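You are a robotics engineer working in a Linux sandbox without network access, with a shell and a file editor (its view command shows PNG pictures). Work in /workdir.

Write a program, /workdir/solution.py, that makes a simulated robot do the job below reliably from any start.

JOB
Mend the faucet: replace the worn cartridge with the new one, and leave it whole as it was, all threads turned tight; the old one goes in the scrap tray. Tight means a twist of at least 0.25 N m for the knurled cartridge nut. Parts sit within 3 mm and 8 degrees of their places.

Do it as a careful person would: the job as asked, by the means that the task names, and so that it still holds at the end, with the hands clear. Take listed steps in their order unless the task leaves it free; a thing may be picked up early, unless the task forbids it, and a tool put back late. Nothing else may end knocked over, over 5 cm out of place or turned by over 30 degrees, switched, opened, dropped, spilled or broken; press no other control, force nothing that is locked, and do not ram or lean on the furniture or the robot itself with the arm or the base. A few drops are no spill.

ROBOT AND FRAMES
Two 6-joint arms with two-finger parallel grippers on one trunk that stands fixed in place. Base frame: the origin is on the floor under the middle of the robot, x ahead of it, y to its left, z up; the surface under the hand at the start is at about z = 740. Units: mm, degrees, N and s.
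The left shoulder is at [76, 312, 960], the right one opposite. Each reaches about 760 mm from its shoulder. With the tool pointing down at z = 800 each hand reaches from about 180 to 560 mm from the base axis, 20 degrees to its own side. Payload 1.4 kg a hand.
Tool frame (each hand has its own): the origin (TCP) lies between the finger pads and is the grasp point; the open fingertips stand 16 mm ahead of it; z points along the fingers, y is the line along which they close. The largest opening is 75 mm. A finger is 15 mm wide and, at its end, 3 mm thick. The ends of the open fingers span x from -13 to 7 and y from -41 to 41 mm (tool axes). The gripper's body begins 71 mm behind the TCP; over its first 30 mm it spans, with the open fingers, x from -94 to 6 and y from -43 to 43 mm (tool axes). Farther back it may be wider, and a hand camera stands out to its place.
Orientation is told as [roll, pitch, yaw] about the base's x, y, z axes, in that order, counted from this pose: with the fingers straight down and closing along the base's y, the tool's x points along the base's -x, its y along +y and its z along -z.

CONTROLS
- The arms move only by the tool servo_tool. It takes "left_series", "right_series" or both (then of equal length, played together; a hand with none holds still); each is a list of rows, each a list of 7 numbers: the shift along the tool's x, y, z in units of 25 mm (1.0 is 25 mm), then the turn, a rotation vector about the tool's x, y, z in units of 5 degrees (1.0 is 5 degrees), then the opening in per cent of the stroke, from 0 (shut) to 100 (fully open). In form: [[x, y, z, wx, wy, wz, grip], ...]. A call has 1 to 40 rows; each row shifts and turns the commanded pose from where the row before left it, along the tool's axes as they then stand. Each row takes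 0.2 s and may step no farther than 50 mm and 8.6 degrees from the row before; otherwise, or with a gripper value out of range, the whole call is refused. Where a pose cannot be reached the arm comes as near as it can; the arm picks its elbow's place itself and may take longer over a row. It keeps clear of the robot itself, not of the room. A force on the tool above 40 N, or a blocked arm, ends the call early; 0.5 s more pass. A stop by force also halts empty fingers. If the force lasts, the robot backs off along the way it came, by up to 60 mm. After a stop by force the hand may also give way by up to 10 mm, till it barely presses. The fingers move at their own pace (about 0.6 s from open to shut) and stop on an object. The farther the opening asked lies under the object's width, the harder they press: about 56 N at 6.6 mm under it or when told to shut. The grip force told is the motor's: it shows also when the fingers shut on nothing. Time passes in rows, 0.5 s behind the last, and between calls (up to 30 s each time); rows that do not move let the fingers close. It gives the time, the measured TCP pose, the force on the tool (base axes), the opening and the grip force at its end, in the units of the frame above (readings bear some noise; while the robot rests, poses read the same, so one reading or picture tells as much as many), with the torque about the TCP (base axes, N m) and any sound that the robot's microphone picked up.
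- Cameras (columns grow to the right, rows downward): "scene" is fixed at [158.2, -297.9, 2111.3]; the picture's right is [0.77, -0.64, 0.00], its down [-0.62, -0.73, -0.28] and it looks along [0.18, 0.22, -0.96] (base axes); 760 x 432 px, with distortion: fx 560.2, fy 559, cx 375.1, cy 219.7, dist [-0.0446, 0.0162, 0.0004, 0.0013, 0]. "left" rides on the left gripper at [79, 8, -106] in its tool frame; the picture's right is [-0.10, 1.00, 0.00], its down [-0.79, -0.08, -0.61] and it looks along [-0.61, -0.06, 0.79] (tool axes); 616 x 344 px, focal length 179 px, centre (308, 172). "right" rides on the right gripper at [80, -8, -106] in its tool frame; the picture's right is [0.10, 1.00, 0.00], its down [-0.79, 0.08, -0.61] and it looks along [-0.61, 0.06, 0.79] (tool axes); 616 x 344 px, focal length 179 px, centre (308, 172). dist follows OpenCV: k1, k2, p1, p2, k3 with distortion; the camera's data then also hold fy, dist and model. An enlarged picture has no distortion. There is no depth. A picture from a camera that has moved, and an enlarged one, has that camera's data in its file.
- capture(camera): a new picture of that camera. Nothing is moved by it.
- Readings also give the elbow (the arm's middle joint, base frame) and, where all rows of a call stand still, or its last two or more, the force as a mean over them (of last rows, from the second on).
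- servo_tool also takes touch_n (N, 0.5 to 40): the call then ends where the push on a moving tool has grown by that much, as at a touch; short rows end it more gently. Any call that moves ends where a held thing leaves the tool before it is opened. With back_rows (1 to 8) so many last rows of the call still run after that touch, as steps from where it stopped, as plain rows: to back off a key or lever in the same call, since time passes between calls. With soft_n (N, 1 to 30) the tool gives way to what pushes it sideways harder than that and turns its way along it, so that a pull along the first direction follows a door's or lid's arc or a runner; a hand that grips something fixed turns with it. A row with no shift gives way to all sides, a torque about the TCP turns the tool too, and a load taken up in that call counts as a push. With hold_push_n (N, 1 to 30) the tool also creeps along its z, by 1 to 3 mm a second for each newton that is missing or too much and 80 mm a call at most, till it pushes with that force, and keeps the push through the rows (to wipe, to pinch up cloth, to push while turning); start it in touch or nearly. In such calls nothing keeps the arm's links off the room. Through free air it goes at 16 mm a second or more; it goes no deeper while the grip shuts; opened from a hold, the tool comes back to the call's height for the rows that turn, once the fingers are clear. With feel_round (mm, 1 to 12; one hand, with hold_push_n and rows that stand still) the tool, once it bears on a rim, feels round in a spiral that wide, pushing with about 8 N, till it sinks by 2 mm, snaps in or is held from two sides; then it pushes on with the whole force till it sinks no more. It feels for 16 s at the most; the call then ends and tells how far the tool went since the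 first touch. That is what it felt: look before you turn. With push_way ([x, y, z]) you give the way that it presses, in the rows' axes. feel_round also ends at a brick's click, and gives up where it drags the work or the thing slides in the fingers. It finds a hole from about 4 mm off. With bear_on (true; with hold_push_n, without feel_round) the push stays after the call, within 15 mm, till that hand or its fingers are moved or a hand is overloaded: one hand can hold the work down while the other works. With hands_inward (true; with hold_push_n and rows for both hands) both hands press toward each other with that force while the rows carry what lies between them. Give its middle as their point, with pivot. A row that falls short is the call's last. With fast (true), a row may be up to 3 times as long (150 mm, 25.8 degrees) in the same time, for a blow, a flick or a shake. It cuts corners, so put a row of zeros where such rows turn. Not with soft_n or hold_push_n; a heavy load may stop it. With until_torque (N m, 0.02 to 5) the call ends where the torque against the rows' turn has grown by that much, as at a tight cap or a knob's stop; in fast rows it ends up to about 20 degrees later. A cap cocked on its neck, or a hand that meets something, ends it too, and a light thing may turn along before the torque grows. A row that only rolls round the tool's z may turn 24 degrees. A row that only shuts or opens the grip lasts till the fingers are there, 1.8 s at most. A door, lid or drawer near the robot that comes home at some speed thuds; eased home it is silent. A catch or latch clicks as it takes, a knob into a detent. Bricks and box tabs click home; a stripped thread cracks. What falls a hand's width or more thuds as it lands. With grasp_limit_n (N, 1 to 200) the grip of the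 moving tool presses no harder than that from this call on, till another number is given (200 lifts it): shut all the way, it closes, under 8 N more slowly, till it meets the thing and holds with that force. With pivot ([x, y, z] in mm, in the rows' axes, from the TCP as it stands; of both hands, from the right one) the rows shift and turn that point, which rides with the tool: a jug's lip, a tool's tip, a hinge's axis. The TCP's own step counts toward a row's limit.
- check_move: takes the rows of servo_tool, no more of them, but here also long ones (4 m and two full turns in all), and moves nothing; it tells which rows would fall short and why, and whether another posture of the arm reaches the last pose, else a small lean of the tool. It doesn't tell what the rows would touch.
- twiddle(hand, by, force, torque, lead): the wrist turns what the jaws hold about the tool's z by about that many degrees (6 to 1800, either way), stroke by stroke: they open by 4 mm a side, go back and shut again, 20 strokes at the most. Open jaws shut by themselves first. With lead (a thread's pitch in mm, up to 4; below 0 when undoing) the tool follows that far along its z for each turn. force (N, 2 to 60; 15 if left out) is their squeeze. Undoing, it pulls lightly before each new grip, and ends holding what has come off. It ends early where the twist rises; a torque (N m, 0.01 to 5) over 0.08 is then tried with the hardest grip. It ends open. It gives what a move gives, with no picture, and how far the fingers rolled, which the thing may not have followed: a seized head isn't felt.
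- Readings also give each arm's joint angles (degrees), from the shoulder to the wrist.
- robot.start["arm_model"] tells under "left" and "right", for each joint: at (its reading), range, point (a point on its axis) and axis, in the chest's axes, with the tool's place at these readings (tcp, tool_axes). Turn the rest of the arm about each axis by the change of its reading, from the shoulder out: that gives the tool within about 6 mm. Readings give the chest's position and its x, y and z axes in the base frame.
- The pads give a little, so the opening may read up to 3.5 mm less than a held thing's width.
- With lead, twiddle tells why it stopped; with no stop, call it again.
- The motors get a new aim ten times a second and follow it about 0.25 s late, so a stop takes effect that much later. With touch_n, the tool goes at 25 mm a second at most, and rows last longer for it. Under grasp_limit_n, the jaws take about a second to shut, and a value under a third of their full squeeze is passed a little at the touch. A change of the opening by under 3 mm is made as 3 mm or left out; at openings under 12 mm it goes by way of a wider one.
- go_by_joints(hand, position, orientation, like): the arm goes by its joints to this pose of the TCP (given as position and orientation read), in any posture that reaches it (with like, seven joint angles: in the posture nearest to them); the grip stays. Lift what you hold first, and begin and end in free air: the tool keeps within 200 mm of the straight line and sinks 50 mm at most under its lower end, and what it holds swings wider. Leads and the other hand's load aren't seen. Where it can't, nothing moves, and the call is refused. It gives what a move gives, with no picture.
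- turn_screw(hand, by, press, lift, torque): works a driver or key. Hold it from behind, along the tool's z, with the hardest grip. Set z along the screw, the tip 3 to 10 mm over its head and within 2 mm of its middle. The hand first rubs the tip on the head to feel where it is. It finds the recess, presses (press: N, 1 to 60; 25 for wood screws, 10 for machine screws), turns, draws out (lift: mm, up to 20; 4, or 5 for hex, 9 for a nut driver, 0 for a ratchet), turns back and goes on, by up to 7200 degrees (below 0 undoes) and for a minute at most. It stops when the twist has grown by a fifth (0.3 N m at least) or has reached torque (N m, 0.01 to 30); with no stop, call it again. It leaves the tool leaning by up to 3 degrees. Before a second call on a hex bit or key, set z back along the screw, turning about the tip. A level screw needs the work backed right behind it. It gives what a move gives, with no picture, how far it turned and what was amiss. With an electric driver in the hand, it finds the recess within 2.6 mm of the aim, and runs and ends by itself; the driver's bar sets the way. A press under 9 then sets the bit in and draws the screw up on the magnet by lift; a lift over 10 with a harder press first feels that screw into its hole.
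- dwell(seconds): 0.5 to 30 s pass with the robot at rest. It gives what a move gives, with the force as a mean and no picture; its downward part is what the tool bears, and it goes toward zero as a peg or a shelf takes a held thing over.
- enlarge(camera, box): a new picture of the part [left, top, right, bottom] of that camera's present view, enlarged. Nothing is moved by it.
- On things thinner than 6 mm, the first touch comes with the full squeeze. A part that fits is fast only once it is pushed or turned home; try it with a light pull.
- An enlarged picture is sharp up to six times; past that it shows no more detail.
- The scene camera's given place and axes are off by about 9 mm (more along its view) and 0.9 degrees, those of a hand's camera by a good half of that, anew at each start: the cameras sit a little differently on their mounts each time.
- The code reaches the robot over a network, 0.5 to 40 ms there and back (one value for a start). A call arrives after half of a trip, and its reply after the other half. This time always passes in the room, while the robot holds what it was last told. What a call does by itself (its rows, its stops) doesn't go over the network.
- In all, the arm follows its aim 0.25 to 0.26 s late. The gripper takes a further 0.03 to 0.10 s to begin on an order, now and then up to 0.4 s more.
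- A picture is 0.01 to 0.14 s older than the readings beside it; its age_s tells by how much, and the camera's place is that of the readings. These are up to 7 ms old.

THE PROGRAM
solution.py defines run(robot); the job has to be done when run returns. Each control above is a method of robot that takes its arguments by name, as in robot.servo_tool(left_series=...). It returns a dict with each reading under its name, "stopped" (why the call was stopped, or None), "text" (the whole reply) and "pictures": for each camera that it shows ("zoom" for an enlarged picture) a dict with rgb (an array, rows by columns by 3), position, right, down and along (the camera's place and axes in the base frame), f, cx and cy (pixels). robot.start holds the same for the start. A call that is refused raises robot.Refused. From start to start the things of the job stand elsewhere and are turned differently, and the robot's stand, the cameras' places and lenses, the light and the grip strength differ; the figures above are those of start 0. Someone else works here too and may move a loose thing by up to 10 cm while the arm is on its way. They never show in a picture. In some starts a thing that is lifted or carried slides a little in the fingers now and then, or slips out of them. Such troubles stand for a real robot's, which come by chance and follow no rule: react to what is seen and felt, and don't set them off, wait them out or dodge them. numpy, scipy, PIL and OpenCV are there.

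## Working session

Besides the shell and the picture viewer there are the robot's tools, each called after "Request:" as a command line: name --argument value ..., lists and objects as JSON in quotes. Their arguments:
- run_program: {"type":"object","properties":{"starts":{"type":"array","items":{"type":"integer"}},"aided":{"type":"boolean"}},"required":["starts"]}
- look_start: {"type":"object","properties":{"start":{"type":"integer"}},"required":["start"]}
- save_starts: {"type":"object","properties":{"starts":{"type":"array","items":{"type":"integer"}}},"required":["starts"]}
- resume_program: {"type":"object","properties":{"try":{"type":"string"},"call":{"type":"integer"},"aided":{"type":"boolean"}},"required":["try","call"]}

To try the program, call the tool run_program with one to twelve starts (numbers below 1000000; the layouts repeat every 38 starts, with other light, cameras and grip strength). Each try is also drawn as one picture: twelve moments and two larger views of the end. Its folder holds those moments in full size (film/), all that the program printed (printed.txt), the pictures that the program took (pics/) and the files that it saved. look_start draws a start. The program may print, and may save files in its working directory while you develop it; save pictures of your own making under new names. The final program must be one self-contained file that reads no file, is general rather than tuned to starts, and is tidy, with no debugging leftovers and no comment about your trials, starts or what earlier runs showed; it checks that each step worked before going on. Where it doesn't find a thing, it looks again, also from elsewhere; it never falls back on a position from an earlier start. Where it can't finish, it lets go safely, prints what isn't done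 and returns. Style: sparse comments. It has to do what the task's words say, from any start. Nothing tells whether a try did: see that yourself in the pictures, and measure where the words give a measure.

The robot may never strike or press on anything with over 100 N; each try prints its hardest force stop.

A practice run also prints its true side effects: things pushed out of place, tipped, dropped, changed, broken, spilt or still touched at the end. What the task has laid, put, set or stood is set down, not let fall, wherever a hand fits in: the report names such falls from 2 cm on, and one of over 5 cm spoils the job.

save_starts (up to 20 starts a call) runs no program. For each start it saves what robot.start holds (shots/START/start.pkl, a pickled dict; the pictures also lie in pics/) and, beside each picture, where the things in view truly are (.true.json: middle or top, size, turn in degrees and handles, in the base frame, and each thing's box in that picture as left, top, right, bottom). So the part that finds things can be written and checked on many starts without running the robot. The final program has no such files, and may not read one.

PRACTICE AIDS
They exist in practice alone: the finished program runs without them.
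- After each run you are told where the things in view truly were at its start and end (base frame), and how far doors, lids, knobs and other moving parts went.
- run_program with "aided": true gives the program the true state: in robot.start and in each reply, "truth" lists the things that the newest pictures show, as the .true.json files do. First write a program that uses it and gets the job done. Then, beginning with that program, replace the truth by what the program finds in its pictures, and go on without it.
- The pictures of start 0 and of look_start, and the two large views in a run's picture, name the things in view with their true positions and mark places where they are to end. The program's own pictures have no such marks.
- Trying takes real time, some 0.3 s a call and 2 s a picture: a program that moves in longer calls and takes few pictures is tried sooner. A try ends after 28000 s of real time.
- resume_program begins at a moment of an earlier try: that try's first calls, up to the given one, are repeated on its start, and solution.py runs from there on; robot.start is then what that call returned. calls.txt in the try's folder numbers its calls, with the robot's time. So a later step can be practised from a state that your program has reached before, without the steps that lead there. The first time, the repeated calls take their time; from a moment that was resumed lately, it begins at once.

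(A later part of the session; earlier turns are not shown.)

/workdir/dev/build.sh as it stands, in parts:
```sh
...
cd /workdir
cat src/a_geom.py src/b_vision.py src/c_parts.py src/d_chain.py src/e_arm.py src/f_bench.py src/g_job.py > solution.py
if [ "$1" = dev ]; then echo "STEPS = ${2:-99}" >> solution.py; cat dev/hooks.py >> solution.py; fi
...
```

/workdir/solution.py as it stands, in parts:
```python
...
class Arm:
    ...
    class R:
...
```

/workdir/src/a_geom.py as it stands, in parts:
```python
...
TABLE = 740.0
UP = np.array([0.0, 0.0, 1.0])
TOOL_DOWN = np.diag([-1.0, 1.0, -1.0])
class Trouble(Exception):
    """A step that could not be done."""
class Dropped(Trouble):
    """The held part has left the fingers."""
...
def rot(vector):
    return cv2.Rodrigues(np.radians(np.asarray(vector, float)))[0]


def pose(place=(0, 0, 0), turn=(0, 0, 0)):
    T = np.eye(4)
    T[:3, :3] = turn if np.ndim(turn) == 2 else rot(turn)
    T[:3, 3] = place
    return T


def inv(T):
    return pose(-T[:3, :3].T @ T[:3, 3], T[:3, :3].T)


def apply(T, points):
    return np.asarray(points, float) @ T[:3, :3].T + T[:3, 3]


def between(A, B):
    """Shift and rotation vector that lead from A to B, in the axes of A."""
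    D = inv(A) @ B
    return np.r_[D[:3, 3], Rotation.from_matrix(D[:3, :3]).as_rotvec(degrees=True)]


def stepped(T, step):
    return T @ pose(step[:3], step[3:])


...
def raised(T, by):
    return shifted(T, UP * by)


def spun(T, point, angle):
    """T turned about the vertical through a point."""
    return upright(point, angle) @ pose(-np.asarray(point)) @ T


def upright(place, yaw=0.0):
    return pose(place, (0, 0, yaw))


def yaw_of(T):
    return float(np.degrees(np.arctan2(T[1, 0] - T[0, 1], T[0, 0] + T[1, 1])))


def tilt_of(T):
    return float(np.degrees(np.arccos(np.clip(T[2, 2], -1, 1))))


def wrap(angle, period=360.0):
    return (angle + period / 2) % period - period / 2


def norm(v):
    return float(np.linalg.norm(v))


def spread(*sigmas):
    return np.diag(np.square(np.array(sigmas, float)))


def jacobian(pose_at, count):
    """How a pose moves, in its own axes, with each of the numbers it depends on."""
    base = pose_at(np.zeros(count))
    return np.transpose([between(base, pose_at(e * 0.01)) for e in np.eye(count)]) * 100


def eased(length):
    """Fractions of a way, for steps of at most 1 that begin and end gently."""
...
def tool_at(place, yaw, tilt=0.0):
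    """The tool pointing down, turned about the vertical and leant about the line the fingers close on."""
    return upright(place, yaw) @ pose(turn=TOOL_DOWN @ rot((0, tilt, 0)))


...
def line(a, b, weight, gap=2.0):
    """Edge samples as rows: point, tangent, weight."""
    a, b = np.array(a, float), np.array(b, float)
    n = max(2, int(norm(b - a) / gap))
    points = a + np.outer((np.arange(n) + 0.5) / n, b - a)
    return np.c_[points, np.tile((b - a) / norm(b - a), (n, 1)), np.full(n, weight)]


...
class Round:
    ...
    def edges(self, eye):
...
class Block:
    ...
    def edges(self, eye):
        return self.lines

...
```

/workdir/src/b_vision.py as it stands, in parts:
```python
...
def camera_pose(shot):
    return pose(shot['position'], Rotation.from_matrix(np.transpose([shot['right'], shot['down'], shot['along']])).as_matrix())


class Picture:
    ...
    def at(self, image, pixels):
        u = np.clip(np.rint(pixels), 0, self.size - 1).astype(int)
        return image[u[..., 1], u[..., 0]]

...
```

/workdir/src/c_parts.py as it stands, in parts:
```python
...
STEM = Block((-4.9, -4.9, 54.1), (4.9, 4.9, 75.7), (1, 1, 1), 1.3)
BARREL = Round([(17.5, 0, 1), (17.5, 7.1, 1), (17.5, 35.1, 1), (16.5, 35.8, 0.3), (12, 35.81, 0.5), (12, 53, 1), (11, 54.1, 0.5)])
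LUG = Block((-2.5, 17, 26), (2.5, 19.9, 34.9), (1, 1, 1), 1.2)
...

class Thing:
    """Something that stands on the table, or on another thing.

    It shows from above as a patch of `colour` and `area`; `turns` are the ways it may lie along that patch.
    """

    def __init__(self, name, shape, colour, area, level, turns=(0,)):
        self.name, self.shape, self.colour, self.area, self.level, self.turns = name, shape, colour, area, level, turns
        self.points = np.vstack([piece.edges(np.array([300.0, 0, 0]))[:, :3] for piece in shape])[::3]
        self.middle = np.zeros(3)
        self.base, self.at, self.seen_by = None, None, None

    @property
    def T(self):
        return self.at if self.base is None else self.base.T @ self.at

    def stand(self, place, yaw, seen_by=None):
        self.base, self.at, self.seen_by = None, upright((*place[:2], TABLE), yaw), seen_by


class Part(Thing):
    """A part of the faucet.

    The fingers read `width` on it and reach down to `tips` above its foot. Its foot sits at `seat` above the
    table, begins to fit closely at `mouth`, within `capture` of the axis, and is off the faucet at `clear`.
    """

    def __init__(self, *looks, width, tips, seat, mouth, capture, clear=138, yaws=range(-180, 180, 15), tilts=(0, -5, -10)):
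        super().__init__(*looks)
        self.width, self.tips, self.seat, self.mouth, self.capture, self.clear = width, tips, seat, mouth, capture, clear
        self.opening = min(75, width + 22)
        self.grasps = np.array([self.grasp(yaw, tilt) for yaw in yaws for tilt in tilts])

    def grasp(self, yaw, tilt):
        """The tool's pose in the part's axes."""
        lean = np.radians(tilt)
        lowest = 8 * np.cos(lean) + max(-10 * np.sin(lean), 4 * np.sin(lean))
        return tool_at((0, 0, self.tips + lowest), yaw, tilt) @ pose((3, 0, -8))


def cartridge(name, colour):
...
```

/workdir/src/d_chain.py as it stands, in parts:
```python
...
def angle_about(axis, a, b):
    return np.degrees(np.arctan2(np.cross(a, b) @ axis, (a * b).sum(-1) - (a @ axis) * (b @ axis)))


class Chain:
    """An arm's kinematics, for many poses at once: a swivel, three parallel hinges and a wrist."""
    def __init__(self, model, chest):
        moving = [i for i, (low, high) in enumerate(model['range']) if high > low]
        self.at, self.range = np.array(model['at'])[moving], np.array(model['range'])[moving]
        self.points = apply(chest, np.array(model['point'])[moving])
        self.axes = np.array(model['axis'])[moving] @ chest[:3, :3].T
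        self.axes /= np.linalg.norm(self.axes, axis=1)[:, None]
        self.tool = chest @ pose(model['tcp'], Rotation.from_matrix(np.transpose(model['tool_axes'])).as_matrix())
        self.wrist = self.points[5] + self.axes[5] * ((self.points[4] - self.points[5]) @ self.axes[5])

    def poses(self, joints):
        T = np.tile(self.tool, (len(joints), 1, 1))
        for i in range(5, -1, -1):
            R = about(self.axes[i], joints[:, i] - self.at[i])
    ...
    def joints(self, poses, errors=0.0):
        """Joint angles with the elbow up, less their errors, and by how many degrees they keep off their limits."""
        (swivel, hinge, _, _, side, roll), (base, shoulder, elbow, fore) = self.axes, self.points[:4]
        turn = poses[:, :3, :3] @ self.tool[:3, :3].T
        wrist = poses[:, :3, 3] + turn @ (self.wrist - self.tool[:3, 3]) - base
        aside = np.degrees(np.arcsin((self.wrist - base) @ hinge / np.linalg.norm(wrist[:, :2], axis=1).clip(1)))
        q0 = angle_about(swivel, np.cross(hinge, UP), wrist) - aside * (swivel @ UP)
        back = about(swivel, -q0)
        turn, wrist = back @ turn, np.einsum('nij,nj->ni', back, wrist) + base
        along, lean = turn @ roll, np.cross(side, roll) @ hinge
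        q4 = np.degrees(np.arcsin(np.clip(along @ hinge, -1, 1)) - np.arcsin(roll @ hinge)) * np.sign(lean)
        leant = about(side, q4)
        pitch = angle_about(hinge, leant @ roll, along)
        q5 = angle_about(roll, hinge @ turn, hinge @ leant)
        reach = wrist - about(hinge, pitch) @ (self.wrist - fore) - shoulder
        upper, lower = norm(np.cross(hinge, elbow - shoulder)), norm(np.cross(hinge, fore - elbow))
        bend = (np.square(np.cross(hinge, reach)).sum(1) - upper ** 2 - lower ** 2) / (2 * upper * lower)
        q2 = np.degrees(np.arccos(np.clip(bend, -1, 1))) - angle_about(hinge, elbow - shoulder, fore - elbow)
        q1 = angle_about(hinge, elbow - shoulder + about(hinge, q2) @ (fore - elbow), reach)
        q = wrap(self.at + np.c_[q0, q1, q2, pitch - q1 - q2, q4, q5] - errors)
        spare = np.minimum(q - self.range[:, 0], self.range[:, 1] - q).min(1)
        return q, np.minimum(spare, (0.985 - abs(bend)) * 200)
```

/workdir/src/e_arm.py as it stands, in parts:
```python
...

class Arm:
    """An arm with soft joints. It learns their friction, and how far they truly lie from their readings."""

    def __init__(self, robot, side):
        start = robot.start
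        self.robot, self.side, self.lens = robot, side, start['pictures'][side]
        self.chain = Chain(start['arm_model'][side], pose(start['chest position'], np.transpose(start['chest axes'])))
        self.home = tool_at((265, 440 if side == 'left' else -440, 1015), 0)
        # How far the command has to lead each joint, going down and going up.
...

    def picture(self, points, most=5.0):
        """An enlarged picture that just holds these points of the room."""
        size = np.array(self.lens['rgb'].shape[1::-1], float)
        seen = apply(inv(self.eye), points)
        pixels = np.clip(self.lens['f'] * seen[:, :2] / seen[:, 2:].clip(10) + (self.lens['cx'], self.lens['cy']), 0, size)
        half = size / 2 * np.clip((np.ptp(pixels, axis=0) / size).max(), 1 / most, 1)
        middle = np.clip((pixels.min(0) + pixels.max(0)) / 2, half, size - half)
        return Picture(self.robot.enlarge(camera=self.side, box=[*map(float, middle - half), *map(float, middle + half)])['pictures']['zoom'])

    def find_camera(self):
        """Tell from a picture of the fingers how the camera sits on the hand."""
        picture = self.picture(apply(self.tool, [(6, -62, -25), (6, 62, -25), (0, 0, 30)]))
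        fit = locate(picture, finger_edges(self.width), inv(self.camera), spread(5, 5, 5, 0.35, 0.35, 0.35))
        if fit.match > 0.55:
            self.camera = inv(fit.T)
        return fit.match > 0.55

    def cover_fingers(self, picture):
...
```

```bash
cd /workdir && cp -r src /tmp/src_030 && python3 - <<'E'
import re
p='src/c_parts.py'; s=open(p).read()
s=s[:s.index('class Thing:')]+'''class Thing:
    """Something that stands on the table, or on another thing.

    It shows from above as a patch of `colour` and `area`; `turns` are the ways it may lie along that patch.
    """

    def __init__(self, name, shape, colour, area, level, turns=(0,)):
        self.name, self.shape, self.colour, self.area, self.level, self.turns = name, shape, colour, area, level, turns
        self.points = np.vstack([piece.edges(np.array([300.0, 0, 0]))[:, :3] for piece in shape])[::3]
        self.base, self.at, self.seen_by = None, None, None
        self.flat, self.lost, self.fallen = True, False, False

    @property
    def T(self):
        return self.at if self.base is None else self.base.T @ self.at

    def put(self, T, seen_by=None):
        """Note that the thing lies loose at T; if that is nearly flat on the table, it lies exactly so."""
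        off, hinge = wrap(tilt_of(T), 90), np.cross(T[:3, 2], UP)
        levelled = pose(T[:3, 3], rot(off * hinge / max(norm(hinge), 1e-9)) @ T[:3, :3])
        gap = apply(levelled, self.points)[:, 2].min() - TABLE
        self.flat = abs(off) < 6 and abs(gap) < 4 or not self.fallen
        self.base, self.at, self.seen_by, self.lost = None, raised(levelled, -gap) if self.flat else T, seen_by, False

    def lies(self, place, yaw):
        """The poses that it may have where its patch lies."""
        return [upright((*place, TABLE), yaw + turn) for turn in self.turns]


class Part(Thing):
    """A part of the faucet.

    The fingers read `width` on it and reach down to `tips` above its foot. Its foot sits at `seat` above the
    table, begins to fit closely at `mouth`, within `capture` of the axis, and is off the faucet at `clear`.
    `tumbles` are the turns that lead to its other ways of lying.
    """

    def __init__(self, *looks, width, tips, seat, mouth, capture, tumbles, clear=138, lean=0,
                 yaws=range(-180, 180, 15), tilts=(0, -5, -10, -15, -20)):
        super().__init__(*looks)
        self.width, self.tips, self.seat, self.mouth, self.capture = width, tips, seat, mouth, capture
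        self.tumbles, self.clear, self.lean, self.opening = tumbles, clear, lean, min(75, width + 22)
        self.grasps = np.array([self.grasp(yaw, tilt) for yaw in yaws for tilt in tilts])

    def grasp(self, yaw, tilt):
        """The tool's pose in the part's axes."""
        lean = np.radians(tilt)
        lowest = 8 * np.cos(lean) + max(-10 * np.sin(lean), 4 * np.sin(lean))
        return tool_at((0, 0, self.tips + lowest), yaw, tilt) @ pose((3, 0, -8))

    def resting(self, turn):
        """Its pose after a turn, with its middle over the origin and its lowest point on that."""
        points = apply(pose(turn=turn), self.points)
        return pose(-np.r_[(points.min(0) + points.max(0))[:2] / 2, points[:, 2].min()], turn)

    def lies(self, place, yaw):
        if len(self.turns) == 1 and self.at is not None:
            yaw = yaw_of(self.T)
        poses = [T @ self.resting((0, 0, 0)) for T in super().lies(place, yaw)]
        for turn in self.tumbles if self.fallen else ():
            poses += [upright((*place, TABLE), yaw + step) @ self.resting(turn) for step in range(0, 360, 30)]
        return poses


def cartridge(name, colour):
    return Part(name, [BARREL, STEM, LUG], colour, 1300, 28, (0, 22, 45, 67), width=22.7, tips=39.5, seat=62, mouth=96,
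                capture=1.5, tumbles=[(90, 0, 0), (81, 34, 34)], clear=96, tilts=(0, -10, -20, -30, -40, -50, -60, 40, 50))
'''
open(p,'w').write(s)

p='src/d_chain.py'; s=open(p).read()
s=s.replace('''        self.wrist = self.points[5] + self.axes[5] * ((self.points[4] - self.points[5]) @ self.axes[5])
''','''        self.wrist = self.points[5] + self.axes[5] * ((self.points[4] - self.points[5]) @ self.axes[5])
        upper, lower = np.diff(self.points[1:4], axis=0)
        self.straight = self.at[2] - angle_about(self.axes[1], upper, lower)
        self.range[2, 0] = max(self.range[2, 0], self.straight + 10)
''')
s=s.replace("self.at, self.range = np.array(model['at'])[moving], np.array(model['range'])[moving]","self.at, self.range = np.array(model['at'])[moving], np.array(model['range'], float)[moving]")
s=s.replace("q2 = np.degrees(np.arccos(np.clip(bend, -1, 1))) - angle_about(hinge, elbow - shoulder, fore - elbow)","q2 = np.degrees(np.arccos(np.clip(bend, -1, 1))) + self.straight - self.at[2]")
s=s.replace("(0.985 - abs(bend)) * 200)","(0.985 - abs(bend)) * 43)")
open(p,'w').write(s)
E
python3 - <<'E'
from scipy.spatial.transform import Rotation as R
print((R.from_rotvec([90,0,0],degrees=True)*R.from_rotvec([0,0,45],degrees=True)).as_rotvec(degrees=True))
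E
cat > /tmp/e_new.py <<'E'
ROW = np.array([25.0, 25, 25, 5, 5, 5])
STIFFNESS = np.radians([80, 80, 80, 10, 10, 10])
# How far the command has to lead each joint against friction, going down and going up.
PLAY = np.array([[-0.2, -0.95, -0.55, -0.35, -0.35, -0.33], [0.2, 0.6, 0.5, 0.3, 0.3, 0.25]])


class Arm:
    """An arm with soft joints. It learns their friction, and how far they truly lie from their readings."""

    def __init__(self, robot, side):
        start = robot.start
        self.robot, self.side, self.lens = robot, side, start['pictures'][side]
        self.chain = Chain(start['arm_model'][side], pose(start['chest position'], np.transpose(start['chest axes'])))
        self.home = tool_at((265, 440 if side == 'left' else -440, 1015), 0)
        # Lasting errors of the six joints, then those that change with the posture.
        self.errors, self.doubt = np.zeros(12), spread(*[1.6] * 6, *[0.3] * 6)
        self.held, self.grasp, self.grip, self.heard = None, None, 100.0, ''
        self.joints, self.play = self.chain.at, PLAY
        self.read(start)
        self.lose_track()
        self.camera = inv(self.reading) @ camera_pose(self.lens)

    def read(self, reply):
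        name = self.side + '_'
        turn = Rotation.from_euler('xyz', reply[name + 'orientation'], degrees=True).as_matrix()
        self.reading = pose(reply[name + 'position'], turn @ TOOL_DOWN)
        self.width, self.elbow, self.stopped = reply[name + 'grip_width'], reply[name + 'elbow'], reply['stopped']
        self.twist = abs(self.reading[:3, 2] @ reply[name + 'torque'])
        self.heard += ''.join(line for line in reply['text'].splitlines() if line.startswith('heard'))
        before, self.joints = self.joints, self.chain.joints(self.reading[None])[0][0]
        keep = np.repeat([1, np.exp(-abs(self.joints - before).sum() / 100)], 6)
        self.errors = self.errors * keep
        self.doubt = self.doubt * np.outer(keep, keep) + np.diag((1 - keep ** 2) * 0.3 ** 2)

    def lose_track(self):
        self.command, self.aim, self.lead, self.tracked = self.joints, self.joints, np.zeros(6), False

    def true(self, joints):
        return self.chain.poses(np.atleast_2d(joints) + self.errors[:6] + self.errors[6:])

    def solve(self, tools):
        """The joint readings at which the tool truly has these poses, and their distance from the limits."""
        return self.chain.joints(np.reshape(tools, (-1, 4, 4)), self.errors[:6] + self.errors[6:])

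    @property
    def tool(self):
        return self.true(self.joints)[0]

    @property
    def aimed(self):
        return self.true(self.aim)[0]

    @property
    def lag(self):
        return (self.aimed - self.tool)[:3, 3]

    @property
    def eye(self):
        return self.tool @ self.camera

    def sway(self, T):
        """How a thing at T seems to move with each error of the joints."""
        J = jacobian(lambda e: inv(self.true(self.joints + e)[0]) @ T, 6)
        return np.c_[J, J]

    def learn(self, sway, cov, step, cov_after):
        """Take in a sighting that moved a pose by `step` and narrowed its spread from `cov` to `cov_after`."""
        gain = self.doubt @ sway.T @ np.linalg.inv(cov)
        self.errors = self.errors + gain @ step
        self.doubt = self.doubt - gain @ (cov - cov_after) @ gain.T

    def drive(self, commands, **options):
        """Send joint angles as rows."""
        commands = np.clip(commands, *self.chain.range.T)
        poses, self.command = self.chain.poses(np.vstack([self.command, commands])), commands[-1]
        self.tracked &= commands[:, 2].min() > self.chain.straight + 14
        rows = [[*map(float, between(a, b) / ROW), self.grip] for a, b in zip(poses, poses[1:])]
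        self.read(self.robot.servo_tool(**{self.side + '_series': rows}, **options))
        if self.stopped:
            self.lose_track()
        if self.held and (self.width < self.held.width - 5 or 'left the tool' in (self.stopped or '')):
            part, self.held = self.held, None
            part.base, part.at, part.lost, part.fallen = None, self.tool @ self.grasp, True, True
            raise Dropped(f'the {part.name} slipped out of the fingers')

    def ramp(self, command, step=25.0):
        command = np.clip(command, *self.chain.range.T)
        way = between(*self.chain.poses(np.array([self.command, command])))
        self.drive([self.command + (command - self.command) * s for s in eased(max(norm(way[:3]) / step, norm(way[3:]) / 5))])

    def follow(self, path, free=True):
        """Lead the joints through `path`, a row each. A free move also shows how much they lag."""
        for first in range(0, len(path), 40):
            start, commands = self.joints, []
            for before, joints in zip([start, *path[first:]], path[first:first + 40]):
                way = joints - before
                self.lead = np.where(abs(way) > 0.02, np.where(way > 0, self.play[1], self.play[0]), self.lead)
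                commands.append(joints + self.lead)
            self.aim = joints
            self.drive(commands)
            if self.stopped:
                return
        if free:
            lag = np.clip(self.aim - self.joints, -0.6, 0.6) * (abs(self.joints - start) > 0.15)
            self.play = self.play + lag * np.where(self.play == self.lead, 0.35, 0.15) + 0.06 * (PLAY - self.play)

    def trace(self, tools, free=True, partly=False):
        path, spare = self.solve(tools)
        count = int(np.argmin(np.r_[spare > 0, False]))
        if count < len(path) and not partly:
            raise Trouble('the arm cannot reach that far')
        self.follow(path[:count] if count else [self.aim], free)

    def move(self, T, step=15.0, **options):
        """Go straight to T, by at most `step` a row."""
        start = self.aimed
        way = between(start, T)
        self.trace([stepped(start, way * s) for s in eased(max(norm(way[:3]) / step, norm(way[3:]) / 5))], **options)

    def rise(self, height, step=15.0, free=True):
        self.move(raised(self.aimed, height), step, free=free, partly=True)

    def turn(self, point, angle, rise=0.0):
        """Turn about the vertical through a point, after a step up or down."""
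        start = raised(self.aimed, rise)
        self.trace([start, *[spun(start, point, angle * s) for s in eased(abs(angle) / 7)]], free=False, partly=True)

    def settle(self, within):
        """Lead the joints on, or back, till the tool is within that distance of its aim."""
        for _ in range(4):
            if self.stopped or norm(self.lag) < within:
                return
            lag, slack = self.aim - self.joints, 0.8 * (self.play[1] - self.play[0])
            back = (lag > 0) != (self.lead > self.play.mean(0))
            self.lead = self.lead + (abs(lag) > 0.06) * (0.8 * lag.clip(-1, 1) + back * np.sign(lag) * slack)
            self.ramp(self.aim + self.lead, 4)

    def press(self, force):
        """Bear straight down with about that force."""
        tool = self.tool
        J = tool[:3, :3] @ jacobian(lambda step: self.true(self.joints + step)[0], 6)[:3]
        self.ramp(self.joints + self.play.mean(0) - force * np.degrees(J[2]) / 1000 / STIFFNESS, 5)

    def relax(self):
        """Stay where the hand is, and press on nothing."""
        self.aim, self.lead = self.joints, self.play.mean(0)
        self.ramp(self.aim + self.lead)

    def fingers(self, width, squeeze=200):
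        self.grip = min(100.0, width / 0.75)
        self.drive([self.command] * 2, grasp_limit_n=squeeze)

    def jump(self, reading):
        """Go to a pose by the robot's own means, after which the command is known again."""
        angles = Rotation.from_matrix(reading[:3, :3] @ TOOL_DOWN).as_euler('xyz', degrees=True)
        self.read(self.robot.go_by_joints(hand=self.side, position=reading[:3, 3].tolist(), orientation=angles.tolist(),
                                          like=np.insert(self.joints, 2, 0).tolist()))
        self.lose_track()
        if not self.stopped:
            self.command, self.tracked = self.chain.joints(reading[None])[0][0], True
            self.lead = self.command - self.joints

E
python3 - <<'E'
p='/workdir/src/e_arm.py'; s=open(p).read()
a=s.index('class Arm:'); b=s.index('    def picture(self')
s=s[:a]+open('/tmp/e_new.py').read()+s[b:]
s=s.replace("""            self.camera = inv(fit.T)
        return fit.match > 0.55
""","""            self.camera = inv(fit.T)
""")
open(p,'w').write(s)
E
```

```text
[ 84.92322114 -35.17634996  35.17634996]
```

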